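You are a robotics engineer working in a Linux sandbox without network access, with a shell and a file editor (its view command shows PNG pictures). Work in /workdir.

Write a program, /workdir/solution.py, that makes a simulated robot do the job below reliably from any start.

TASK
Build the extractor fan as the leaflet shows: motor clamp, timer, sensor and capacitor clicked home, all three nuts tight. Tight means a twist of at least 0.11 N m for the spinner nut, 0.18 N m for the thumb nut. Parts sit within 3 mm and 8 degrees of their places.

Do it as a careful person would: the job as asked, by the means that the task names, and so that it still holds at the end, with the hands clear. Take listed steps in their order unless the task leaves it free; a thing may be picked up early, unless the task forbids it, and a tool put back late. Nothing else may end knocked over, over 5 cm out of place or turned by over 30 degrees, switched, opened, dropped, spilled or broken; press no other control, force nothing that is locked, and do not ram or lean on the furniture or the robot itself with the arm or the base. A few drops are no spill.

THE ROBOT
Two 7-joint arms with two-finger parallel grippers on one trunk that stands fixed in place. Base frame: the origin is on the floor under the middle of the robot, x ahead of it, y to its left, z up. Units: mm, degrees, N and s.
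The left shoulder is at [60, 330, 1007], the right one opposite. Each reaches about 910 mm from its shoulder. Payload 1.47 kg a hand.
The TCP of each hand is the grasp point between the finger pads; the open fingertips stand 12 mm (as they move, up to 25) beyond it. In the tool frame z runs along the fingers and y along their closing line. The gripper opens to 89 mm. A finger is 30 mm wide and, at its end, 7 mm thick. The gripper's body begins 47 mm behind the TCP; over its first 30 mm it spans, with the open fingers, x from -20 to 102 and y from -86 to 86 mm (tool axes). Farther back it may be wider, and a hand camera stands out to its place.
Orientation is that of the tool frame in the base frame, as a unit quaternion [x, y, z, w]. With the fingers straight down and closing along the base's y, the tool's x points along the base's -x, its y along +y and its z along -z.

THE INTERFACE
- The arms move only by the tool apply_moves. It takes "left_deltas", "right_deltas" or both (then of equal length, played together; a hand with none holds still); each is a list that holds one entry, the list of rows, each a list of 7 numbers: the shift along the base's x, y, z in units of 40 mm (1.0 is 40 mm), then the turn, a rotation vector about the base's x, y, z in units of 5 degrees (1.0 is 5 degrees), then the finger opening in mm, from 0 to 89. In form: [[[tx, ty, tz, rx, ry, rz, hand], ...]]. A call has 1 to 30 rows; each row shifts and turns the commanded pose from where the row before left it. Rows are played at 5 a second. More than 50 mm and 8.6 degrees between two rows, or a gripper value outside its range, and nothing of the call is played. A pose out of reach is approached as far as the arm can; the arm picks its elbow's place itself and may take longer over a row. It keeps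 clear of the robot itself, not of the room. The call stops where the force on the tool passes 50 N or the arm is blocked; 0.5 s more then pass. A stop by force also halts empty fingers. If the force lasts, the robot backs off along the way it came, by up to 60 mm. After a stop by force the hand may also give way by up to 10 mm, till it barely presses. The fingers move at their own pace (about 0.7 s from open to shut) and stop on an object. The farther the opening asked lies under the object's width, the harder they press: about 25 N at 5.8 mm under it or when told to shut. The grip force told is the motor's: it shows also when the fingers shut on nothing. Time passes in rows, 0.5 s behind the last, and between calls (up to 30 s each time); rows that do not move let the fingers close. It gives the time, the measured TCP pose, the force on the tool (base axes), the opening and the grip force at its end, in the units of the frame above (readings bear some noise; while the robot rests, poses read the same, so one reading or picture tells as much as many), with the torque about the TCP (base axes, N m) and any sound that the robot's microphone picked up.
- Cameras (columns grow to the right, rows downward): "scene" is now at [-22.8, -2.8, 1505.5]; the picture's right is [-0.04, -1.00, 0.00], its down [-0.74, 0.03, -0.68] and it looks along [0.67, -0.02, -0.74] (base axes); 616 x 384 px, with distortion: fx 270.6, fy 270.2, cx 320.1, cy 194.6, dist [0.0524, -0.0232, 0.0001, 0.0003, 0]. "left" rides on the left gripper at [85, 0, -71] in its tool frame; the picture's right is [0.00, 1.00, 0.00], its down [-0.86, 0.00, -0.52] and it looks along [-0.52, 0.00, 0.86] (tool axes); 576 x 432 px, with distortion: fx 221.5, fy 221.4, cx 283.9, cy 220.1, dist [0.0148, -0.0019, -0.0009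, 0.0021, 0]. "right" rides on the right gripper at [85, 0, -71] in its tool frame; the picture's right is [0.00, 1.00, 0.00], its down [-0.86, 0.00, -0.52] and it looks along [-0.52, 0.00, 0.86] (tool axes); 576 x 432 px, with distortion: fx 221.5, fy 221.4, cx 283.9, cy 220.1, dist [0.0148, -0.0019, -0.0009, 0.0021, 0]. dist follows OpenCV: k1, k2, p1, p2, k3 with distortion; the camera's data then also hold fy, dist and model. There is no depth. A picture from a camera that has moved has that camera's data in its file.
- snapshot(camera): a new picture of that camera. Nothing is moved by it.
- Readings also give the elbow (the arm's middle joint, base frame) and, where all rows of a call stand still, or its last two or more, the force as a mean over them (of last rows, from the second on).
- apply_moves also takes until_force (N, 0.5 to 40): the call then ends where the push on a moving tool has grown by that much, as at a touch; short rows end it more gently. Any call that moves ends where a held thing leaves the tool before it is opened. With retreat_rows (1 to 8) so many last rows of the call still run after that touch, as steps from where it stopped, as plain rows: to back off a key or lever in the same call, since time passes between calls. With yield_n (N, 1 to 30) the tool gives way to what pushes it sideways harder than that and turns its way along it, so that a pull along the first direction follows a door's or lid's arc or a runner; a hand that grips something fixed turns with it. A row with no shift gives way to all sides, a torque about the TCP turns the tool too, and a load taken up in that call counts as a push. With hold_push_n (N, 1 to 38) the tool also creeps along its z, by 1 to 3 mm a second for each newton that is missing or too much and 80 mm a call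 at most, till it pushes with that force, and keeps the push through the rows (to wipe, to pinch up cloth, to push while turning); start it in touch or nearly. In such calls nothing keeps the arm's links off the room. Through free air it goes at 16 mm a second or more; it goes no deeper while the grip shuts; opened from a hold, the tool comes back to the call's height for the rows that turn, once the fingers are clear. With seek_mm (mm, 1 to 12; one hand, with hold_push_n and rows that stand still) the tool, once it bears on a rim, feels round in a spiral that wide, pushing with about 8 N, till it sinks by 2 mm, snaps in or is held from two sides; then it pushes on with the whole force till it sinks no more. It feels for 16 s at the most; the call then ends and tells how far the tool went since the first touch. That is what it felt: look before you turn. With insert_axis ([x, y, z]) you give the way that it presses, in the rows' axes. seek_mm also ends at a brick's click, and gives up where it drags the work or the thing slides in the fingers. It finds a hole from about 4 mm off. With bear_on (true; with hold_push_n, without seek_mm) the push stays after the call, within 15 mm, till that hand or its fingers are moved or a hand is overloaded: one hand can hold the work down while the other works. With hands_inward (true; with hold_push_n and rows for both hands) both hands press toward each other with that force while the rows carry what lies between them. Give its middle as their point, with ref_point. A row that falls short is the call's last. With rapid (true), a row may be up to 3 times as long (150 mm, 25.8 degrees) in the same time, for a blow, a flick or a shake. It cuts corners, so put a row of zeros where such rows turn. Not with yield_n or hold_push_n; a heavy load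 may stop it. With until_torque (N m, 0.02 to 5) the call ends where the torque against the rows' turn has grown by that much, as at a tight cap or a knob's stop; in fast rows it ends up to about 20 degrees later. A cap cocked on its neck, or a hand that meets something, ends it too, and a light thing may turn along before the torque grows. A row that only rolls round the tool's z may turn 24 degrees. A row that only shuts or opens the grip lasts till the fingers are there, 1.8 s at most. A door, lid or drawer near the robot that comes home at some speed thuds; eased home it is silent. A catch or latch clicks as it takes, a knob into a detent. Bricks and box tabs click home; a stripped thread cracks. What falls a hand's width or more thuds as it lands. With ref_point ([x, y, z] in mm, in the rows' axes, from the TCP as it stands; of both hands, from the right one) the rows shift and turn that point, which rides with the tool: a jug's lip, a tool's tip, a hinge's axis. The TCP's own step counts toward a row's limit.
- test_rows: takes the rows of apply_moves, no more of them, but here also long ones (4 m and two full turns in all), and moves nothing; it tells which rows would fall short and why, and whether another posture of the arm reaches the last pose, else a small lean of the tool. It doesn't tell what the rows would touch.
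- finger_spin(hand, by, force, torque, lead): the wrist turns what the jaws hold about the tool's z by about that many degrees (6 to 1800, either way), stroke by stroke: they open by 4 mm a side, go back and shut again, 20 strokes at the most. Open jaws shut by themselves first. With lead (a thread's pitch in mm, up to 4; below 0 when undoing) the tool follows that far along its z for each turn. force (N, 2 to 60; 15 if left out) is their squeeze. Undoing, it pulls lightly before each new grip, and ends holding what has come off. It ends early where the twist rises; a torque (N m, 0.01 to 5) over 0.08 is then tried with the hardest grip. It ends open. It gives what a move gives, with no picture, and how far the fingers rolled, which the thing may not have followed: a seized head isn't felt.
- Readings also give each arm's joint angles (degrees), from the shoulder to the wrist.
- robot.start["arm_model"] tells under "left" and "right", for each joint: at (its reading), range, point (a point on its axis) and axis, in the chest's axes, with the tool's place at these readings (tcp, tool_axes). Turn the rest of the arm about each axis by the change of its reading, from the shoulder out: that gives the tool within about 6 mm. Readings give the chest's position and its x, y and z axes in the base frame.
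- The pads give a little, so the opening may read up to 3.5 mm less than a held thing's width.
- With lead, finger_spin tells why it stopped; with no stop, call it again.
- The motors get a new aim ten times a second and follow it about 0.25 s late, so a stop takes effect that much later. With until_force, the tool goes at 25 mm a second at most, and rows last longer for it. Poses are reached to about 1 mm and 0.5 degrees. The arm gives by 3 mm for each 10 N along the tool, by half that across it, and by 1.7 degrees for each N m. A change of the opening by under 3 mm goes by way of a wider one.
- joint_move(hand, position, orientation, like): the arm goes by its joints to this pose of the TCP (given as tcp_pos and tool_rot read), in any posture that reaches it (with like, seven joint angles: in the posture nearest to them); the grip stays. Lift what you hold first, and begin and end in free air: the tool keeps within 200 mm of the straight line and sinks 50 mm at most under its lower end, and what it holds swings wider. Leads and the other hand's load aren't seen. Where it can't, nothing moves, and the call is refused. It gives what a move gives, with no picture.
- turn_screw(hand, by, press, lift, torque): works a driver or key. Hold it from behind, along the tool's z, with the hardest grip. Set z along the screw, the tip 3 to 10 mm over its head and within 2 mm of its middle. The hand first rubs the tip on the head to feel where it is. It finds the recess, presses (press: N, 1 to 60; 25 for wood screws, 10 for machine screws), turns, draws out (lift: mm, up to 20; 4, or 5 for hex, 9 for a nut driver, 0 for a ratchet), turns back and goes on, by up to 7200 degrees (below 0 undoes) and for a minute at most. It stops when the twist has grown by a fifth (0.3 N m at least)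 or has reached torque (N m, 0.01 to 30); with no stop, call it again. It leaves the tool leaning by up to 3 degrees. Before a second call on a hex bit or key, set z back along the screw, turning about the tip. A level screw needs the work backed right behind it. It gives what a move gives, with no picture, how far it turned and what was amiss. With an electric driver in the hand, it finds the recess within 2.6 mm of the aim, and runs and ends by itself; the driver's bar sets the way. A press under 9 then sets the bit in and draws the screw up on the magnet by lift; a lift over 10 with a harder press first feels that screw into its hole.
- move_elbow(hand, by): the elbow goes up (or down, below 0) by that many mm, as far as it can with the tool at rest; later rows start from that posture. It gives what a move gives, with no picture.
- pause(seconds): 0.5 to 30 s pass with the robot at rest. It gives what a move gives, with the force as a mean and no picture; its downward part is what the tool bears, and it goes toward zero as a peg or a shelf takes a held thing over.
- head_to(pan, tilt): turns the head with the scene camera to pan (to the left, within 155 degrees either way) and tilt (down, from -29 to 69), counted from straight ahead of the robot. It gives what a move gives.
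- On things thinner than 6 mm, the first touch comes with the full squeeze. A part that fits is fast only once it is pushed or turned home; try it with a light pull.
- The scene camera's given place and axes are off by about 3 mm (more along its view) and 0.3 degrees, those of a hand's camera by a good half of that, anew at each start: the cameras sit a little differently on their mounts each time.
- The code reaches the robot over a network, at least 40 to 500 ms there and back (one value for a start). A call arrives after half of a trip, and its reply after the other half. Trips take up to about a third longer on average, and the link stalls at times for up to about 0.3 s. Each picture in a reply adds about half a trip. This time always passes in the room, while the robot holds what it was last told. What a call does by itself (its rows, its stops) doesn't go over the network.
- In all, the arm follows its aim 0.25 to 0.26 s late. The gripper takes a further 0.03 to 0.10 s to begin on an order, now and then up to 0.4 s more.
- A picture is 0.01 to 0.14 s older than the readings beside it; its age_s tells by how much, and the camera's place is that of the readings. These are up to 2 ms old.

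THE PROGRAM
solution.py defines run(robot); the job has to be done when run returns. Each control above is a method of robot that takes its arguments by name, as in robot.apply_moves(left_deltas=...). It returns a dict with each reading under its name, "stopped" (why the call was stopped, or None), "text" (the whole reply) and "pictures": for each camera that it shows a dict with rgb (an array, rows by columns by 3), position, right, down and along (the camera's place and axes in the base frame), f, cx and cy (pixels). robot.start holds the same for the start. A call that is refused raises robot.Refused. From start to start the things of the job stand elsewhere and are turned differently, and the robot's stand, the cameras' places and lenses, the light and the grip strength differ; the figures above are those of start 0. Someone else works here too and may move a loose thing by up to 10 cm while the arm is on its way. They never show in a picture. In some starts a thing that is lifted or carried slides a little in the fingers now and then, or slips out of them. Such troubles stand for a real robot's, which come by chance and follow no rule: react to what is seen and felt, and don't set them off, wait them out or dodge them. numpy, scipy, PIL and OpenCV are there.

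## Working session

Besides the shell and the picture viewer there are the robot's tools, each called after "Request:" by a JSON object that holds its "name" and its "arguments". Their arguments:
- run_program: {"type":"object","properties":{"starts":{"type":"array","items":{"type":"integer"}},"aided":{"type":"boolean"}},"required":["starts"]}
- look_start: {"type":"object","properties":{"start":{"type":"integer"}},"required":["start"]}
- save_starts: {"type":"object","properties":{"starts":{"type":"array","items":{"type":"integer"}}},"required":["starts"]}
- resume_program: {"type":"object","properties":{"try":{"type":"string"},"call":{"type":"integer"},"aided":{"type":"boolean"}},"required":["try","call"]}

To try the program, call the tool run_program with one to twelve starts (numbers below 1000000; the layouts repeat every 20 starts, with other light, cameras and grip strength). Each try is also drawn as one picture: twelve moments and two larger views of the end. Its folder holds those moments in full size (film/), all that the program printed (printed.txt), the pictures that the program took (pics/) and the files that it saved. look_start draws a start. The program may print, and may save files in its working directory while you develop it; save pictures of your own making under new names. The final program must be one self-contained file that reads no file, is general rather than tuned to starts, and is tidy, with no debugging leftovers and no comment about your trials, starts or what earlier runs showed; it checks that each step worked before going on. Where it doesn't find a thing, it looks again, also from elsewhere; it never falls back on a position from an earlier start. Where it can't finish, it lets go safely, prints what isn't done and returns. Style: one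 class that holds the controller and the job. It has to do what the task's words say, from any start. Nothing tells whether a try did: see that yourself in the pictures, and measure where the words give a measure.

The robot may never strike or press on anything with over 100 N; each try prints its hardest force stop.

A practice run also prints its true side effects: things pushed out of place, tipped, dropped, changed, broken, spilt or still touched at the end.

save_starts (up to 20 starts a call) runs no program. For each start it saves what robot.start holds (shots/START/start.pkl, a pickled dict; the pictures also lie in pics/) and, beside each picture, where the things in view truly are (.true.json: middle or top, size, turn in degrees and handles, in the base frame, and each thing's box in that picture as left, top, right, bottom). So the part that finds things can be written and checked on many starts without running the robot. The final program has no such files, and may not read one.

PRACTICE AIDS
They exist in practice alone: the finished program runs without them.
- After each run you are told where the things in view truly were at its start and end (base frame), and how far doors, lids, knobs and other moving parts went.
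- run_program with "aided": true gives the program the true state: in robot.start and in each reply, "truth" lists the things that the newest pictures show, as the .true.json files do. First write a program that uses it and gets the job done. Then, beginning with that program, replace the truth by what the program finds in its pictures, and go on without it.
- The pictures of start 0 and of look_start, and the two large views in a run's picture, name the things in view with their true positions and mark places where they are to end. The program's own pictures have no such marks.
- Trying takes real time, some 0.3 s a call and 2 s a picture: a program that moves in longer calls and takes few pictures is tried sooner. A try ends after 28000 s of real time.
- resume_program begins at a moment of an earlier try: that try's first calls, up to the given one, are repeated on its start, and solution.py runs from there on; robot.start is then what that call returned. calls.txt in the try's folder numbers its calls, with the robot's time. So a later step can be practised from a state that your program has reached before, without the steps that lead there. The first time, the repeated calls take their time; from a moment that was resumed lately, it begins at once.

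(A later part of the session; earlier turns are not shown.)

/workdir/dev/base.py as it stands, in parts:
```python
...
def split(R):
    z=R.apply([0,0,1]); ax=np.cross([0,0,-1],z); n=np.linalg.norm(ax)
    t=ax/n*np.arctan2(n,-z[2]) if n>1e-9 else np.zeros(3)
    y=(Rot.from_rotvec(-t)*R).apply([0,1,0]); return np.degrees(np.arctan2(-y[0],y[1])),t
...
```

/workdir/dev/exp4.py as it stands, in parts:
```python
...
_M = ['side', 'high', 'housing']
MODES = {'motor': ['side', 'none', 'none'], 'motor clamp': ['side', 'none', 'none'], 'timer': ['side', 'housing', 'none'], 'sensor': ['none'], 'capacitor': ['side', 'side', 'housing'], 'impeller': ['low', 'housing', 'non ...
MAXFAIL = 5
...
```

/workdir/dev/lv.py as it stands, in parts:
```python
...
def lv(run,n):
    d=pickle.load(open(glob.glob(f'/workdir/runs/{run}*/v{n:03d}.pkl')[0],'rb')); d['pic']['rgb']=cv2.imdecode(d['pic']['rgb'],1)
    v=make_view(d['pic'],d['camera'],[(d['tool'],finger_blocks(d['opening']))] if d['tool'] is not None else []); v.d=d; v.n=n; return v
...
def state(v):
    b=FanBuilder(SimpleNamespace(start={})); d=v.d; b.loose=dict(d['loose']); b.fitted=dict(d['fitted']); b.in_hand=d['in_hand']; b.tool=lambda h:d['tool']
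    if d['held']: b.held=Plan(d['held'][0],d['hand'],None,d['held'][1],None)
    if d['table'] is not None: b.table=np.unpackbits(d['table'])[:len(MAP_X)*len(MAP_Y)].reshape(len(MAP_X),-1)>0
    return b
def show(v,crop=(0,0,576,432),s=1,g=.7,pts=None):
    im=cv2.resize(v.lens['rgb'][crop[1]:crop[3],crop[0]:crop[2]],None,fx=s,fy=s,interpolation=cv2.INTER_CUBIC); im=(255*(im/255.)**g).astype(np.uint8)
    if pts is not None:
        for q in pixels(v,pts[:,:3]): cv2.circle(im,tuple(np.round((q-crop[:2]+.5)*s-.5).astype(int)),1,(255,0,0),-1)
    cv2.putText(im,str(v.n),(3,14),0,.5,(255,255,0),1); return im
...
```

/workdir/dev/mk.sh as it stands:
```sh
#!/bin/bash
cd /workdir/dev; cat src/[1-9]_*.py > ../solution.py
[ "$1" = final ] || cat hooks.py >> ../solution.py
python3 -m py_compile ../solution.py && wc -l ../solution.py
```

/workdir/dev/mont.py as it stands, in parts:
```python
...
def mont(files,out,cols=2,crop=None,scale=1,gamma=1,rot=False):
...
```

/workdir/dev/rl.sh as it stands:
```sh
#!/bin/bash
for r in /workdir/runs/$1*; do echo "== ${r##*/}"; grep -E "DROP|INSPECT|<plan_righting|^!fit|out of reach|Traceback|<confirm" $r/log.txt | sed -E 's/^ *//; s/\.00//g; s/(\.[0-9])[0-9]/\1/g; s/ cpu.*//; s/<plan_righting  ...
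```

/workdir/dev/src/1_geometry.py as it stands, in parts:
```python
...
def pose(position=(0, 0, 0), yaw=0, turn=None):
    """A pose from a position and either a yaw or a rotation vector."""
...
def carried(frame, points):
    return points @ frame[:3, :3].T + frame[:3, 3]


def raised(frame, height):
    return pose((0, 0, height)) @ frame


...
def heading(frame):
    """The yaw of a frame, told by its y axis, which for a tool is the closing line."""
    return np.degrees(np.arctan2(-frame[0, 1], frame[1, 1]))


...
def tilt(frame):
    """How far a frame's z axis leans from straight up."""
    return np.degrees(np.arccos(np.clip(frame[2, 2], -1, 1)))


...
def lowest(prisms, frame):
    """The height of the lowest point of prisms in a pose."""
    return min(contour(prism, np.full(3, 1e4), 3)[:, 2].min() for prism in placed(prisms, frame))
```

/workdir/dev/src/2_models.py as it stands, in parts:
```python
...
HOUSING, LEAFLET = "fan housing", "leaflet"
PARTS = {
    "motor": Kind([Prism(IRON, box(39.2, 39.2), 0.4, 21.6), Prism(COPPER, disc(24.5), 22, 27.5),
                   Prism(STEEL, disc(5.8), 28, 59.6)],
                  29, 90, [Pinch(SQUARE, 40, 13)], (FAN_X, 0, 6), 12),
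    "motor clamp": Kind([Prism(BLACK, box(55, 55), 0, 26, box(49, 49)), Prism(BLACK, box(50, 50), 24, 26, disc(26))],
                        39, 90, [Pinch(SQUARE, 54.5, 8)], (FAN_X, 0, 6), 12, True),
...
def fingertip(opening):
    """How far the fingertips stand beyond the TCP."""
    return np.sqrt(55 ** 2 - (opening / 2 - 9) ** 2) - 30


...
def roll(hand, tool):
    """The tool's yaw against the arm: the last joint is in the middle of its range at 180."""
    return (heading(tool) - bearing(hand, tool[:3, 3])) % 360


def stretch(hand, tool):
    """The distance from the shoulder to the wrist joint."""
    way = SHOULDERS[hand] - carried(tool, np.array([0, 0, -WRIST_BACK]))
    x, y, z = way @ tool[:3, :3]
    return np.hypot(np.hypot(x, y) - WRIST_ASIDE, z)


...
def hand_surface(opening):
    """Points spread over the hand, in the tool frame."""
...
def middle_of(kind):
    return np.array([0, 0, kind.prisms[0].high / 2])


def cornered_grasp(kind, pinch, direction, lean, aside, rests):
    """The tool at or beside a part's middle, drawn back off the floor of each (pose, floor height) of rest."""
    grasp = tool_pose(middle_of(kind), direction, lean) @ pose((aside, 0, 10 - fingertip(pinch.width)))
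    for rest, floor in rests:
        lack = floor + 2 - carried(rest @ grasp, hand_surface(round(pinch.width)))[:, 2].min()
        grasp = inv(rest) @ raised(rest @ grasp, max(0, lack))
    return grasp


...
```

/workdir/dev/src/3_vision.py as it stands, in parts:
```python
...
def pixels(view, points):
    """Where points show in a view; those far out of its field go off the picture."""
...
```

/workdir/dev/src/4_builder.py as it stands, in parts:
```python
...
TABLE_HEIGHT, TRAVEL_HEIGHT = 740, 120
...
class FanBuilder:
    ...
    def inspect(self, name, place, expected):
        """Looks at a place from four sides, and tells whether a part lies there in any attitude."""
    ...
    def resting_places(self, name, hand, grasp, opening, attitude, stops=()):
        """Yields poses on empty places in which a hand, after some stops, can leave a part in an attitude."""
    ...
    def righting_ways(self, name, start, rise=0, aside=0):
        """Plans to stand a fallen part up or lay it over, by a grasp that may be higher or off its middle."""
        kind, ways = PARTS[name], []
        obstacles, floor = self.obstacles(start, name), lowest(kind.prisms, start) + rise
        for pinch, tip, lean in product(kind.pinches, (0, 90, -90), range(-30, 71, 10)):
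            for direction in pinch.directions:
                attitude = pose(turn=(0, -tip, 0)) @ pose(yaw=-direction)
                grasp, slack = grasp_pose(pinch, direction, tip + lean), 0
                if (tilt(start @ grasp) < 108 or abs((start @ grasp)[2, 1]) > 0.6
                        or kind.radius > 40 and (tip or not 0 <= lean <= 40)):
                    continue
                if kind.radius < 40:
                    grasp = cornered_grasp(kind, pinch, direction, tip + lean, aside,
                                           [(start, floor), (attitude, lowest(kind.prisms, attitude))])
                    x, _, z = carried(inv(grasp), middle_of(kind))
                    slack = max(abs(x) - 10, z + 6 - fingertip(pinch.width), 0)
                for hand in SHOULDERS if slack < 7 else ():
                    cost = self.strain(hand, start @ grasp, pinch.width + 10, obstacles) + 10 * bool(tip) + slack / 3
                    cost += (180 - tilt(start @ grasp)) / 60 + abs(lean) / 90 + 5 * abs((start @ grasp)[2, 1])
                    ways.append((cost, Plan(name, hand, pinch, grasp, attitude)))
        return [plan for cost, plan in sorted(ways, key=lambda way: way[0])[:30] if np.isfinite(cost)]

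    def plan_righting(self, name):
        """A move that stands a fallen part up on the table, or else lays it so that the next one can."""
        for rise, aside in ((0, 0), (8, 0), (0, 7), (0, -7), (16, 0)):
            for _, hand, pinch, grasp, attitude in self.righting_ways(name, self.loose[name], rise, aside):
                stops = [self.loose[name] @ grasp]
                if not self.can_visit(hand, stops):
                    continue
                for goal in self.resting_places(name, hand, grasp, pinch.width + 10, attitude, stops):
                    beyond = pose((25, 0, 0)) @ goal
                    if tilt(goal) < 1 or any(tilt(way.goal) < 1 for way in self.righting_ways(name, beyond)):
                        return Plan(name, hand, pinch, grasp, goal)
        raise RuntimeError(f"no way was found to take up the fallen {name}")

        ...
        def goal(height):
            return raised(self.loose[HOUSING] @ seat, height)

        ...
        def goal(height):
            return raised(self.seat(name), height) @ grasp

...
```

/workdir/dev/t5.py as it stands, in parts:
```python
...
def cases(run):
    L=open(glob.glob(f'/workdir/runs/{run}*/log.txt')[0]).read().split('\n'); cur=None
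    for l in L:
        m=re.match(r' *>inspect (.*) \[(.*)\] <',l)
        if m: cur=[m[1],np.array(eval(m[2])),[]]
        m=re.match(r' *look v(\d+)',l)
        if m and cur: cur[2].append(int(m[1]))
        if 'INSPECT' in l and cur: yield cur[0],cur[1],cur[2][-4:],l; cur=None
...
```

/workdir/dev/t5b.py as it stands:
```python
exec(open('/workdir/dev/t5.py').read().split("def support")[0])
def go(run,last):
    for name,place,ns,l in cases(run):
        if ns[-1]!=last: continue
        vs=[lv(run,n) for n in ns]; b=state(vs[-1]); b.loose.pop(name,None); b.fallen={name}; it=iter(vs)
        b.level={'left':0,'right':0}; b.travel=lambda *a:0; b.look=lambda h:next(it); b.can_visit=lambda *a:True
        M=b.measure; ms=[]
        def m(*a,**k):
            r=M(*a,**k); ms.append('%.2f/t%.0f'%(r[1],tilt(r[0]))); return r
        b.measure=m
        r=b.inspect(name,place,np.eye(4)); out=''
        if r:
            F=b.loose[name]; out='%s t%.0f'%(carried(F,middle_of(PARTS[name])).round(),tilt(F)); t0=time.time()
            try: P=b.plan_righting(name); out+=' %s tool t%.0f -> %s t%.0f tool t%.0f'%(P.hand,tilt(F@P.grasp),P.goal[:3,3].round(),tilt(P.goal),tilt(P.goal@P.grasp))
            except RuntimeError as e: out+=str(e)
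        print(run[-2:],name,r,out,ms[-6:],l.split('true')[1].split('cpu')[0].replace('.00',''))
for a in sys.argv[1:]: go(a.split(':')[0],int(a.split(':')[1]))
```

```bash
cd /workdir/dev; python3 - <<'E'
p='src/4_builder.py'; s=open(p).read()
def rep(a,b):
    global s
    assert s.count(a)==1,(s.count(a),a)
    s=s.replace(a,b)
rep("lowest(kind.prisms, start) + rise","max(TABLE_HEIGHT, lowest(kind.prisms, start)) + rise")
open(p,'w').write(s)
p='src/2_models.py'; s=open(p).read()
rep('''    for rest, floor in rests:
        lack = floor + 2 - carried(rest @ grasp, hand_surface(round(pinch.width)))[:, 2].min()
''','''    points = np.vstack([hand_surface(round(pinch.width + room)) for room in (0, 10)])
    for rest, floor in rests:
        lack = floor + 2 - carried(rest @ grasp, points)[:, 2].min()
''')
open(p,'w').write(s)
E
python3 t5b.py 020_start61:203 020_start62:130 020_start69:64 020_start72:61 018_start62:184 018_start69:43| cut -c1-130; python3 t3.py 2>&1 | tail -n 1 | cut -c1-100; python3 - <<'E'
exec(open('/workdir/dev/lv.py').read().split("if __name__")[0])
v=lv('016_start54',131)
def ln(t): 
    l=pose(yaw=-heading(t))@t; return round(np.degrees(np.arctan2(-l[0,2],-l[2,2])))
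for name in ['motor','motor clamp','sensor','capacitor','spinner nut']:
  for turn in ((90,0,0),(0,180,0)):
    out=[]
    for yaw in (0,90,180,270):
        k=PARTS[name]; R=pose(yaw=yaw)@pose(turn=turn); R=pose(-carried(R,middle_of(k)))@R; R=pose((660,-400,740-lowest(k.prisms,R)))@R
        bb=state(v); bb.loose={n:bb.loose[n] for n in (HOUSING,LEAFLET)}; bb.loose[name]=R; bb.fallen={name}; bb.can_visit=lambda *a:True; o=''
        for _ in range(4):
          try:
            P=bb.plan_righting(name); m=carried(inv(P.grasp),middle_of(k))
            o+='%s%d>%d(x%.0f d%.0f) '%(P.hand[0],ln(bb.loose[name]@P.grasp),ln(P.goal@P.grasp),m[0],fingertip(P.pinch.width)-m[2]); bb.loose[name]=P.goal
            if tilt(P.goal)<1: break
          except RuntimeError as e: o+='NONE'; break
        out.append(o)
    print(name,turn,'| '.join(out))
E
```

```text
61 capacitor True [612.  38. 750.] t91 left tool t179 -> [593.  49. 751.] t90 tool t180 ['0.74/t91', '0.83/t91', '0.19/t71', '0.25
62 motor clamp True [471.  83. 752.] t180 right tool t160 -> [501. 111. 768.] t90 tool t110 ['0.90/t180', '0.72/t0', '0.25/t89', '
69 motor clamp True [492. 181. 753.] t179 left tool t159 -> [537. -60. 768.] t90 tool t110 ['0.86/t179', '0.62/t1', '0.30/t92', '0
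72 motor clamp True [495. 118. 754.] t180 left tool t160 -> [518. 125. 768.] t90 tool t110 ['0.92/t180', '0.70/t1', '0.32/t91', '0
62 timer True [668. -75. 767.] t88 right tool t162 -> [ 590. -300.  739.] t0 tool t110 ['0.57/t88', '0.56/t92', '0.42/t89', '0.43/
69 motor True [599. -71. 761.] t89 right tool t159 -> [ 632. -571.  760.] t90 tool t160 ['0.60/t89', '0.43/t90', '0.22/t74', '0.19
TypeError: any_attitude() takes 3 positional arguments but 4 were given
motor (90, 0, 0) r-20>70(x-9 d7) | r-20>70(x-9 d7) | r-20>70(x-9 d7) | r70>-20(x2 d4) 
motor (0, 180, 0) r-20>70(x-0 d10) r-20>70(x-9 d7) | r-20>70(x-0 d10) r-20>70(x-9 d7) | r-20>70(x-0 d10) r-20>70(x-9 d7) | r-20>70(x-0 d10) r-20>70(x-9 d7) 
motor clamp (90, 0, 0) r-20>70(x-7 d8) | r-20>70(x-7 d8) | r-20>70(x-7 d8) | r70>-20(x1 d6) 
motor clamp (0, 180, 0) r-20>70(x1 d6) r-20>70(x-7 d8) | r-20>70(x1 d6) r-20>70(x-7 d8) | r-20>70(x1 d6) r-20>70(x-7 d8) | r-20>70(x1 d6) r-20>70(x-7 d8) 
sensor (90, 0, 0) r-20>70(x-1 d5) | r-20>70(x-1 d5) | r-20>70(x-1 d5) | r70>-20(x-7 d7) 
sensor (0, 180, 0) r-20>70(x-7 d7) r-20>70(x-1 d5) | r-20>70(x-3 d9) r-20>70(x-3 d9) | r-20>70(x-7 d7) r-20>70(x-1 d5) | r-20>70(x-3 d9) r-20>70(x-3 d9) 
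capacitor (90, 0, 0) r-20>70(x1 d4) | r-20>70(x1 d4) | r-20>70(x1 d4) | r70>-20(x-9 d7) 
capacitor (0, 180, 0) r-20>70(x-9 d7) r-20>70(x1 d4) | r-20>70(x-9 d7) r-20>70(x1 d4) | r-20>70(x-9 d7) r-20>70(x1 d4) | r-20>70(x-9 d7) r-20>70(x1 d4) 
spinner nut (90, 0, 0) r-20>70(x-11 d2) | r-20>70(x-11 d2) | r-20>70(x-11 d2) | r0>0(x-0 d10) l-20>70(x-11 d2) 
spinner nut (0, 180, 0) r70>-20(x-10 d2) r-20>70(x-11 d2) | r70>-20(x-10 d2) r-20>70(x-11 d2) | r70>-20(x-10 d2) r-20>70(x-11 d2) | r70>-20(x-10 d2) r-20>70(x-11 d2) 
```

```bash
cd /workdir/dev; cat > t7.py <<'E'
exec(open('/workdir/dev/t5b.py').read().split("def go")[0])
def prep(run,last):
    for name,place,ns,l in cases(run):
        if ns[-1]!=last: continue
        vs=[lv(run,n) for n in ns]; b=state(vs[-1]); b.loose.pop(name,None); b.fallen={name}; it=iter(vs)
        b.level={'left':0,'right':0}; b.travel=lambda *a:0; b.look=lambda h:next(it); b.can_visit=lambda *a:True
        b.inspect(name,place,np.eye(4)); return b,name
b,name=prep('020_start61',203); F=b.loose[name]; kind=PARTS[name]; pinch=kind.pinches[0]
G=b.plan_righting(name).goal; print(G.round(2)[:3])
for start in (F,G,pose((25,0,0))@G):
  for P in b.righting_ways(name,start):
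     if tilt(P.goal)<1: T=start@P.grasp; print(P.hand,tilt(T).round(),T[2,1].round(2),stretch(P.hand,raised(T,35)).round(),roll(P.hand,T).round(),tilt(P.grasp).round(),len(list(islice(b.resting_places(name,P.hand,P.grasp,32,P.goal),2))))
  print('--')
E
python3 t7.py
```

```text
[[-0.0000e+00 -4.7000e-01  8.8000e-01  5.9253e+02]
 [ 0.0000e+00 -8.8000e-01 -4.7000e-01  4.9210e+01]
 [ 1.0000e+00  0.0000e+00  0.0000e+00  7.5090e+02]]
--
right 155.0 -0.26 583.0 119.0 110.0 2
--
right 155.0 -0.26 606.0 120.0 110.0 2
--
```

```bash
cd /workdir/dev; python3 - <<'E'
p='src/4_builder.py'; s=open(p).read()
def rep(a,b):
    global s
    assert s.count(a)==1,(s.count(a),a)
    s=s.replace(a,b)
rep('''                    beyond = pose((25, 0, 0)) @ goal
                    if tilt(goal) < 1 or any(tilt(way.goal) < 1 for way in self.righting_ways(name, beyond)):
''','''                    if tilt(goal) < 1 or any(tilt(way.goal) < 1 and abs((goal @ way.grasp)[2, 1]) < 0.1
                                             for way in self.righting_ways(name, pose((20, 0, 0)) @ goal)):
''')
open(p,'w').write(s)
E
python3 t5b.py 020_start61:203 020_start62:130 020_start69:64 020_start72:61 018_start69:43| cut -c1-130; ./mk.sh; sed -i "s/'motor clamp': \['side', 'none', 'none'\]/'motor clamp': ['side', 'none']/; s/'motor': \['side', 'none', 'none'\]/'motor': ['none']/; s/'timer': \['side', 'housing', 'none'\]/'timer': ['none']/" exp4.py; cat exp4.py >> ../solution.py
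```

```text
61 capacitor True [612.  38. 750.] t91 left tool t179 -> [ 463. -141.  751.] t90 tool t180 ['0.74/t91', '0.83/t91', '0.19/t71', '0
62 motor clamp True [471.  83. 752.] t180 right tool t160 -> [501. 111. 768.] t90 tool t110 ['0.90/t180', '0.72/t0', '0.25/t89', '
69 motor clamp True [492. 181. 753.] t179 left tool t159 -> [537. -60. 768.] t90 tool t110 ['0.86/t179', '0.62/t1', '0.30/t92', '0
72 motor clamp True [495. 118. 754.] t180 left tool t160 -> [518. 125. 768.] t90 tool t110 ['0.92/t180', '0.70/t1', '0.32/t91', '0
69 motor True [599. -71. 761.] t89 right tool t159 -> [ 632. -571.  760.] t90 tool t160 ['0.60/t89', '0.43/t90', '0.22/t74', '0.19
1659 ../solution.py
```

Request:
{"name": "run_program", "arguments": {"starts": [61,62,69,72,73], "aided": true}}

```text
start 61: the program ran to its end; ended at 1301 s after 555 calls; force stops 0; side effects: none; picture: runs/021_start61/film.png
truly, at the start (base frame, mm): fan housing middle [652.0, -156.0, 787.0], turned -4.0 degrees; fan motor middle [486.0, -101.0, 770.0], turned -99.0 degrees; impeller middle [501.0, 12.0, 751.0], turned 79.0 degrees; duct ring middle [551.0, 192.0, 775.0], turned 145.0 degrees; fan grille middle [689.0, -429.0, 751.0], turned -37.0 degrees; motor clamp middle [631.0, 57.0, 753.0], turned 130.0 degrees; timer module middle [442.0, -488.0, 758.0], turned 95.0 degrees; humidity sensor middle [560.0, -639.0, 758.0], turned 61.0 degrees; capacitor middle [460.0, -356.0, 760.0], turned 175.0 degrees; spinner nut middle [442.0, 114.0, 748.0], turned 8.0 degrees; thumb nut middle [521.0, -344.0, 748.0], turned -130.0 degrees; thumb nut middle [496.0, -610.0, 748.0], turned -84.0 degrees
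truly, at the end (base frame, mm): fan housing middle [649.0, -155.0, 787.0], turned -4.0 degrees; impeller middle [616.0, -152.0, 785.0], turned 57.0 degrees; duct ring middle [615.0, -152.0, 781.0], turned 124.0 degrees; fan grille middle [616.0, -153.0, 829.0], turned 176.0 degrees; timer module middle [726.0, -114.0, 764.0], turned 176.0 degrees; humidity sensor middle [719.0, -206.0, 764.0], turned 176.0 degrees; capacitor middle [723.0, -160.0, 766.0], turned 147.0 degrees; spinner nut middle [616.0, -152.0, 810.0], turned -35.0 degrees; thumb nut middle [670.0, -105.0, 835.0], turned -144.0 degrees; thumb nut middle [560.0, -199.0, 835.0], turned -13.0 degrees
the fingers did not close on the timer
the timer is not where it was
['second thumb nut']

start 62: the program ran to its end; ended at 1170 s after 517 calls; force stops 0; side effects: none; picture: runs/021_start62/film.png
truly, at the start (base frame, mm): fan housing middle [597.0, -96.0, 787.0], turned -82.0 degrees; fan motor middle [466.0, 268.0, 770.0], turned 4.0 degrees; impeller middle [677.0, 109.0, 751.0], turned -101.0 degrees; duct ring middle [704.0, 316.0, 775.0], turned -166.0 degrees; fan grille middle [747.0, -359.0, 751.0], turned 88.0 degrees; motor clamp middle [509.0, 88.0, 753.0], turned -68.0 degrees; timer module middle [546.0, -345.0, 758.0], turned -72.0 degrees; humidity sensor middle [714.0, -583.0, 758.0], turned -154.0 degrees; capacitor middle [634.0, -500.0, 760.0], turned 55.0 degrees; spinner nut middle [564.0, 221.0, 748.0], turned -133.0 degrees; thumb nut middle [776.0, -155.0, 748.0], turned 93.0 degrees; thumb nut middle [516.0, -405.0, 748.0], turned -29.0 degrees
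truly, at the end (base frame, mm): fan housing middle [598.0, -96.0, 787.0], turned -82.0 degrees; impeller middle [593.0, -63.0, 785.0], turned 158.0 degrees; duct ring middle [594.0, -63.0, 781.0], turned 156.0 degrees; fan grille middle [593.0, -62.0, 829.0], turned -82.0 degrees; motor clamp middle [593.0, -63.0, 759.0], turned -82.0 degrees; timer module middle [653.0, -163.0, 764.0], turned -82.0 degrees; humidity sensor middle [562.0, -176.0, 764.0], turned -82.0 degrees; capacitor middle [608.0, -170.0, 766.0], turned 94.0 degrees; spinner nut middle [593.0, -63.0, 810.0], turned 67.0 degrees; thumb nut middle [535.0, -19.0, 835.0], turned 25.0 degrees; thumb nut middle [651.0, -106.0, 829.0], turned 19.0 degrees
the fingers met something over the spinner nut
['second thumb nut']

start 69: the program ran to its end; ended at 911 s after 317 calls; force stops 0; side effects: none; picture: runs/021_start69/film.png
truly, at the start (base frame, mm): fan housing middle [640.0, -187.0, 787.0], turned 9.0 degrees; fan motor middle [678.0, 61.0, 770.0], turned 167.0 degrees; impeller middle [524.0, 33.0, 751.0], turned -6.0 degrees; duct ring middle [683.0, 186.0, 775.0], turned 26.0 degrees; fan grille middle [744.0, -458.0, 751.0], turned 52.0 degrees; motor clamp middle [600.0, 339.0, 753.0], turned -139.0 degrees; timer module middle [679.0, -24.0, 758.0], turned -85.0 degrees; humidity sensor middle [611.0, -366.0, 758.0], turned -20.0 degrees; capacitor middle [551.0, -451.0, 760.0], turned -118.0 degrees; spinner nut middle [631.0, -58.0, 748.0], turned 56.0 degrees; thumb nut middle [553.0, -331.0, 748.0], turned -127.0 degrees; thumb nut middle [527.0, -388.0, 748.0], turned 163.0 degrees
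truly, at the end (base frame, mm): fan housing middle [641.0, -186.0, 787.0], turned 9.0 degrees; fan motor middle [607.0, -191.0, 776.0], turned 99.0 degrees; impeller middle [571.0, -142.0, 770.0], turned -5.0 degrees; duct ring middle [683.0, 186.0, 775.0], turned 26.0 degrees; fan grille middle [744.0, -458.0, 751.0], turned 52.0 degrees; motor clamp middle [607.0, -192.0, 759.0], turned -171.0 degrees; timer module middle [706.0, -129.0, 764.0], turned -171.0 degrees; humidity sensor middle [721.0, -220.0, 764.0], turned 9.0 degrees; capacitor middle [714.0, -175.0, 766.0], turned -158.0 degrees; spinner nut middle [631.0, -58.0, 748.0], turned 56.0 degrees; thumb nut middle [553.0, -331.0, 748.0], turned -127.0 degrees; thumb nut middle [527.0, -388.0, 748.0], turned 163.0 degrees
the right arm fell short
no way was found to take up the fallen impeller
no way was found to take up the fallen impeller
no way was found to take up the fallen impeller
STOP

start 72: the program ran to its end; ended at 994 s after 388 calls; force stops 0; side effects: none; picture: runs/021_start72/film.png
truly, at the start (base frame, mm): fan housing middle [620.0, -142.0, 787.0], turned -172.0 degrees; fan motor middle [581.0, 78.0, 770.0], turned 131.0 degrees; impeller middle [687.0, 65.0, 751.0], turned -75.0 degrees; duct ring middle [643.0, 280.0, 775.0], turned 24.0 degrees; fan grille middle [816.0, -457.0, 751.0], turned -12.0 degrees; motor clamp middle [528.0, 237.0, 753.0], turned 0.0 degrees; timer module middle [567.0, -361.0, 758.0], turned 93.0 degrees; humidity sensor middle [707.0, -398.0, 758.0], turned -175.0 degrees; capacitor middle [651.0, -497.0, 760.0], turned 84.0 degrees; spinner nut middle [493.0, 17.0, 748.0], turned -161.0 degrees; thumb nut middle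 [635.0, -613.0, 748.0], turned -67.0 degrees; thumb nut middle [708.0, -311.0, 748.0], turned -5.0 degrees
truly, at the end (base frame, mm): fan housing middle [620.0, -142.0, 787.0], turned -173.0 degrees; fan motor middle [654.0, -137.0, 776.0], turned 97.0 degrees; impeller middle [654.0, -138.0, 785.0], turned -112.0 degrees; duct ring middle [643.0, 280.0, 775.0], turned 24.0 degrees; fan grille middle [816.0, -457.0, 751.0], turned -12.0 degrees; motor clamp middle [653.0, -137.0, 759.0], turned 7.0 degrees; timer module middle [552.0, -197.0, 764.0], turned -172.0 degrees; humidity sensor middle [540.0, -106.0, 764.0], turned -173.0 degrees; capacitor middle [546.0, -151.0, 766.0], turned -177.0 degrees; spinner nut middle [609.0, -109.0, 759.0], turned -7.0 degrees; thumb nut middle [635.0, -613.0, 748.0], turned -67.0 degrees; thumb nut middle [708.0, -311.0, 748.0], turned -5.0 degrees
the fingers did not close on the timer
the timer is not where it was
the capacitor slipped out of the fingers
not found: capacitor
not found: capacitor
not found: capacitor
not found: capacitor
not found: capacitor
not found: capacitor
not found: capacitor
no way was found to take up the fallen spinner nut
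no way was found to take up the fallen spinner nut
STOP

start 73: the program ran to its end; ended at 1167 s after 499 calls; force stops 0; side effects: none; picture: runs/021_start73/film.png
truly, at the start (base frame, mm): fan housing middle [497.0, 13.0, 787.0], turned 100.0 degrees; fan motor middle [738.0, 44.0, 770.0], turned -75.0 degrees; impeller middle [666.0, -80.0, 751.0], turned 70.0 degrees; duct ring middle [667.0, 331.0, 775.0], turned 88.0 degrees; fan grille middle [693.0, -250.0, 751.0], turned 67.0 degrees; motor clamp middle [474.0, 194.0, 753.0], turned -116.0 degrees; timer module middle [457.0, -308.0, 758.0], turned -126.0 degrees; humidity sensor middle [784.0, -502.0, 758.0], turned -134.0 degrees; capacitor middle [465.0, -150.0, 760.0], turned -66.0 degrees; spinner nut middle [624.0, 59.0, 748.0], turned 82.0 degrees; thumb nut middle [650.0, -406.0, 748.0], turned -10.0 degrees; thumb nut middle [521.0, -389.0, 748.0], turned -29.0 degrees
truly, at the end (base frame, mm): fan housing middle [497.0, 13.0, 787.0], turned 100.0 degrees; impeller middle [503.0, -19.0, 785.0], turned 100.0 degrees; duct ring middle [504.0, -21.0, 781.0], turned 55.0 degrees; fan grille middle [504.0, -20.0, 829.0], turned -80.0 degrees; timer module middle [438.0, 78.0, 764.0], turned -80.0 degrees; humidity sensor middle [529.0, 94.0, 764.0], turned -80.0 degrees; capacitor middle [484.0, 86.0, 766.0], turned -164.0 degrees; spinner nut middle [503.0, -20.0, 810.0], turned 127.0 degrees; thumb nut middle [650.0, -406.0, 748.0], turned -10.0 degrees; thumb nut middle [480.0, 59.0, 754.0], turned -143.0 degrees
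no way was found to take up the fallen first thumb nut
no way was found to take up the fallen first thumb nut
no way was found to take up the fallen first thumb nut
no way was found to take up the fallen first thumb nut
STOP
```

```bash
cd /workdir/dev; ./rl.sh 021 140 | grep -v "^ok" | uniq | cut -c1-150; grep -h "^ *test" /workdir/runs/021*/log.txt | sed -E 's/^ *test [0-9]+ //; s/rows? [-0-9, ]+\(row [0-9]+: //; s/short by.*//' | sort | uniq -c
```

```text
== 021_start61
DROP motor clamp side <651.6 41.8 830.0 y-38.9 t74.8>
INSPECT motor clamp True 63 [570.5, 101.1, 751.2] 179.0 true [[[569 100 753] -54 180]]
P(motor clamp left w54.5 g<-4.0 0.1 -4.3 y180.0 t20.0> -> <517.0 339.7 767.5 y1.2 t90.0>)
INSPECT motor clamp True 94 [528.6, 339.9, 766.7] 89.0 true [[[527 339 768] -179 90]]
P(motor clamp left w54.5 g<-11.2 0.0 24.1 y180.0 t110.0> -> <630.0 60.0 740.0 y14.7 t0.0>)
INSPECT motor clamp True 118 [638.4, 64.7, 751.8] 0.6 true [[[637 63 753] -165 0]]
!fit ('the fingers did not close on the timer')
!fit ('the timer is not where it was')
DROP capacitor side <650.0 -303.1 784.6 y22.8 t75.0>
INSPECT capacitor True 226 [638.5, -304.4, 751.5] 91.8 true [[[639 -305 751] 105 90]]
P(capacitor right w22 g<16.3 -0.0 32.4 y180.0 t150.0> -> <630.0 -300.0 739.6 y-97.0 t0.0>)
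INSPECT capacitor True 250 [631.0, -298.7, 761.4] 0.0 true [[[632 -299 760] 79 0]]
DROP spinner nut housing <589.1 -132.8 857.3 y-11.2 t0.3>
INSPECT spinner nut True 319 [553.1, -98.4, 759.2] 147.7 true [[[554 -99 759] 72 147]]
P(spinner nut right w25.5 g<17.4 -6.7 -8.9 y150.0 t60.0> -> <517.2 17.1 752.9 y-22.1 t90.0>)
INSPECT spinner nut True 348 [511.8, 25.4, 751.5] 89.6 true [[[510 24 753] 66 90]]
P(spinner nut right w25.5 g<19.0 0.0 25.6 y-0.0 t110.0> -> <550.0 20.0 739.5 y-144.5 t0.0>)
INSPECT spinner nut True 373 [549.7, 20.0, 746.2] 0.6 true [[[548 19 748] -8 0]]
DROP duct ring low <592.2 41.0 796.1 y-15.2 t0.4>
INSPECT duct ring True 422 [563.1, -0.3, 775.2] 0.0 true [[[564 -1 775] 132 0]]
DROP grille low <689.9 -418.9 798.4 y-45.0 t0.9>
INSPECT grille True 471 [688.8, -420.7, 742.9] 0.2 true [[[690 -421 751] -48 0]]
DROP first thumb nut side <572.4 -352.0 787.6 y-30.6 t74.9>
INSPECT first thumb nut True 518 [492.3, -288.2, 748.1] 1.4 true [[[493 -288 748] -165 0]]
== 021_start62
DROP capacitor side <675.9 -505.6 786.9 y0.6 t74.3>
INSPECT capacitor True 127 [582.7, -495.7, 751.2] 91.1 true [[[583 -496 751] 86 90]]
P(capacitor right w22 g<19.7 0.0 25.5 y-0.0 t110.0> -> <570.0 -500.0 739.6 y-178.4 t0.0>)
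INSPECT capacitor True 150 [566.7, -498.8, 760.8] 0.0 true [[[567 -499 760] 62 0]]
DROP impeller housing <549.1 -39.1 862.6 y8.0 t0.4>
INSPECT impeller True 206 [494.7, -20.6, 760.4] 15.9 true [[[495 -20 760] -145 16]]
P(impeller left w30 g<-0.0 -0.0 38.7 y75.0 t180.0> -> <550.0 100.0 740.0 y79.9 t0.0>)
INSPECT impeller True 230 [549.7, 99.1, 750.8] 0.1 true [[[550 98 751] -162 0]]
DROP spinner nut side <568.9 80.7 788.3 y-46.4 t74.9>
INSPECT spinner nut True 281 [539.4, 118.8, 748.2] 177.9 true [[[540 117 748] -144 180]]
P(spinner nut right w25.5 g<-12.4 -12.8 -9.5 y45.0 t70.0> -> <505.6 126.3 752.9 y-55.0 t90.0>)
!fit ('the fingers met something over the spinner nut')
INSPECT spinner nut True 302 [539.4, 118.8, 748.2] 177.7 true [[[540 117 748] -144 180]]
P(spinner nut left w25.5 g<17.8 -0.0 -9.2 y180.0 t70.0> -> <556.9 76.5 752.8 y-27.0 t90.0>)
INSPECT spinner nut True 326 [548.4, 80.8, 752.3] 89.7 true [[[548 80 753] -117 90]]
P(spinner nut right w25.5 g<18.3 0.0 25.6 y-0.0 t110.0> -> <550.0 80.0 739.5 y179.9 t0.0>)
INSPECT spinner nut True 352 [549.0, 82.6, 747.1] 1.8 true [[[549 81 748] 74 0]]
DROP grille low <710.3 -341.6 801.0 y-89.8 t0.0>
INSPECT grille True 422 [711.4, -341.3, 742.4] 0.6 true [[[712 -341 751] 90 0]]
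DROP first thumb nut housing <560.3 -186.9 858.2 y31.3 t0.5>
INSPECT first thumb nut True 467 [560.0, -251.9, 748.0] 1.2 true [[[560 -251 748] 0 180]]
== 021_start69
DROP motor clamp side <558.9 196.2 801.2 y-98.1 t74.7>
INSPECT motor clamp True 66 [485.6, 206.6, 752.1] 179.1 true [[[484 206 753] -8 180]]
P(motor clamp left w54.5 g<4.0 -0.1 -3.3 y0.0 t20.0> -> <537.0 -60.3 767.5 y-178.5 t90.0>)
INSPECT motor clamp True 94 [546.4, -60.4, 768.5] 89.7 true [[[548 -61 768] -179 90]]
P(motor clamp right w54.5 g<11.2 -0.0 24.1 y-0.0 t110.0> -> <630.0 -580.0 740.0 y156.3 t0.0>)
r n5 p[621.2, -576.6, 817.0] F[0.8, 0.9, 0.1] M-0.0 o54.9 {'right ': 'row 3 (row 3: joint 5 at its end (1 is at the shoulder); short by 5.0 
!fit ('the right arm fell short')
INSPECT motor clamp True 126 [628.9, -579.8, 753.6] 0.0 true [[[630 -581 753] 156 0]]
DROP capacitor housing <673.9 -187.4 859.4 y28.2 t0.5>
INSPECT capacitor True 211 [762.3, -104.5, 751.6] 92.0 true [[[764 -105 751] -176 90]]
P(capacitor left w22 g<24.8 -3.4 28.3 y-15.0 t120.0> -> <610.0 0.0 739.6 y164.0 t0.0>)
INSPECT capacitor True 236 [606.3, -3.7, 761.5] 0.1 true [[[608 -4 760] 153 0]]
DROP impeller housing <566.2 -150.3 859.2 y-12.7 t0.3>
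INSPECT impeller True 285 [572.3, -145.3, 761.3] 155.6 true [[[571 -142 770] -5 24]]
!fit ('no way was found to take up the fallen impeller')
INSPECT impeller True 295 [572.3, -145.2, 761.3] 155.4 true [[[571 -142 770] -5 24]]
!fit ('no way was found to take up the fallen impeller')
INSPECT impeller True 305 [572.2, -145.4, 761.1] 155.4 true [[[571 -142 770] -5 24]]
!fit ('no way was found to take up the fallen impeller')
INSPECT impeller True 315 [572.3, -145.4, 761.0] 155.6 true [[[571 -142 770] -5 24]]
!fit ('no way was found to take up the fallen impeller')
== 021_start72
!fit ('the fingers did not close on the timer')
!fit ('the timer is not where it was')
INSPECT capacitor False 285 true [[[655 -437 760] 91 0]]
INSPECT capacitor True 294 [654.4, -437.7, 760.6] 0.1 true [[[655 -437 760] 91 0]]
DROP spinner nut housing <619.8 -92.0 858.7 y-7.3 t0.1>
INSPECT spinner nut True 366 [608.6, -109.7, 758.7] 90.6 true [[[609 -109 759] -7 90]]
!fit ('no way was found to take up the fallen spinner nut')
INSPECT spinner nut True 376 [608.4, -109.7, 758.6] 90.1 true [[[609 -109 759] -7 90]]
!fit ('no way was found to take up the fallen spinner nut')
INSPECT spinner nut True 386 [608.6, -109.8, 758.4] 90.2 true [[[609 -109 759] -7 90]]
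!fit ('no way was found to take up the fallen spinner nut')
== 021_start73
DROP motor clamp side <494.4 206.6 801.6 y-28.0 t74.8>
INSPECT motor clamp True 64 [429.1, 239.6, 753.5] 178.6 true [[[430 239 753] -116 180]]
P(motor clamp left w54.5 g<0.1 4.0 -2.2 y90.0 t20.0> -> <458.2 214.5 767.5 y160.0 t90.0>)
INSPECT motor clamp True 88 [467.5, 219.2, 768.5] 90.0 true [[[468 218 768] -65 90]]
P(motor clamp left w54.5 g<-0.0 11.2 24.1 y90.0 t110.0> -> <470.0 220.0 740.0 y35.0 t0.0>)
INSPECT motor clamp True 112 [470.8, 217.9, 753.9] 0.5 true [[[471 217 753] -145 0]]
DROP capacitor side <573.1 -150.7 784.5 y4.2 t74.7>
INSPECT capacitor True 210 [543.5, -169.1, 750.3] 92.9 true [[[544 -168 751] -73 90]]
P(capacitor right w22 g<17.4 0.0 32.2 y180.0 t150.0> -> <530.0 -160.0 739.6 y-0.1 t0.0>)
INSPECT capacitor True 234 [527.8, -160.4, 760.2] 0.3 true [[[529 -160 760] -169 0]]
DROP spinner nut housing <510.0 -67.7 858.8 y-11.2 t0.0>
INSPECT spinner nut True 302 [511.1, -199.1, 746.4] 0.8 true [[[512 -198 748] 103 0]]
DROP duct ring low <669.8 98.6 800.8 y-15.1 t0.4>
INSPECT duct ring False 350 true [[[675 109 775] 73 0]]
INSPECT duct ring True 359 [674.7, 110.8, 775.6] 0.5 true [[[675 109 775] 73 0]]
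DROP grille low <669.4 -241.3 797.9 y75.4 t0.2>
INSPECT grille True 407 [669.7, -241.1, 740.8] 0.0 true [[[670 -240 751] 71 0]]
DROP first thumb nut housing <515.6 81.1 860.2 y42.2 t0.0>
INSPECT first thumb nut True 457 [478.9, 59.9, 754.5] 2.8 true [[[480 59 754] -143 0]]
!fit ('no way was found to take up the fallen first thumb nut')
INSPECT first thumb nut True 467 [479.6, 60.1, 754.4] 4.4 true [[[480 59 754] -143 0]]
!fit ('no way was found to take up the fallen first thumb nut')
INSPECT first thumb nut True 477 [479.2, 60.2, 754.5] 1.7 true [[[480 59 754] -143 0]]
!fit ('no way was found to take up the fallen first thumb nut')
INSPECT first thumb nut True 487 [479.3, 60.3, 754.6] 1.6 true [[[480 59 754] -143 0]]
!fit ('no way was found to take up the fallen first thumb nut')
INSPECT first thumb nut True 497 [479.3, 60.2, 753.8] 0.6 true [[[480 59 754] -143 0]]
!fit ('no way was found to take up the fallen first thumb nut')
     49 []
```

```bash
cd /workdir/dev; grep -E "LOW .*thumb" /workdir/runs/021_start62/log.txt; cat > t6.py <<'E'
exec(open('/workdir/dev/t5.py').read().split("def support")[0])
ims=[]
for run,last in [('021_start62',467),('021_start61',518),('021_start73',457)]:
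    for name,place,ns,l in cases(run):
        if ns[-1]!=last: continue
        for n in ns:
            v=lv(run,n); t=min([t for t in v.d['truth'] if t['name']=='thumb nut'],key=lambda t:norm(t['centre']-place)); x,y=pixels(v,np.array([t['centre']]))[0].round().astype(int)
            ims.append(show(v,(x-30,y-30,x+30,y+30),5,.8))
mont(ims,'/workdir/dev/t.png',4)
E
python3 t6.py
```

```text
  LOW first thumb nut <0.2 0.6 12.9 y90.0 t0.2> True
  LOW first thumb nut <1.0 0.0 12.6 y89.8 t0.3> True
  LOW first thumb nut <0.1 -1.1 2.5 y90.1 t0.2> False
  LOW second thumb nut <-0.0 -0.3 5.9 y14.7 t0.1> True
```

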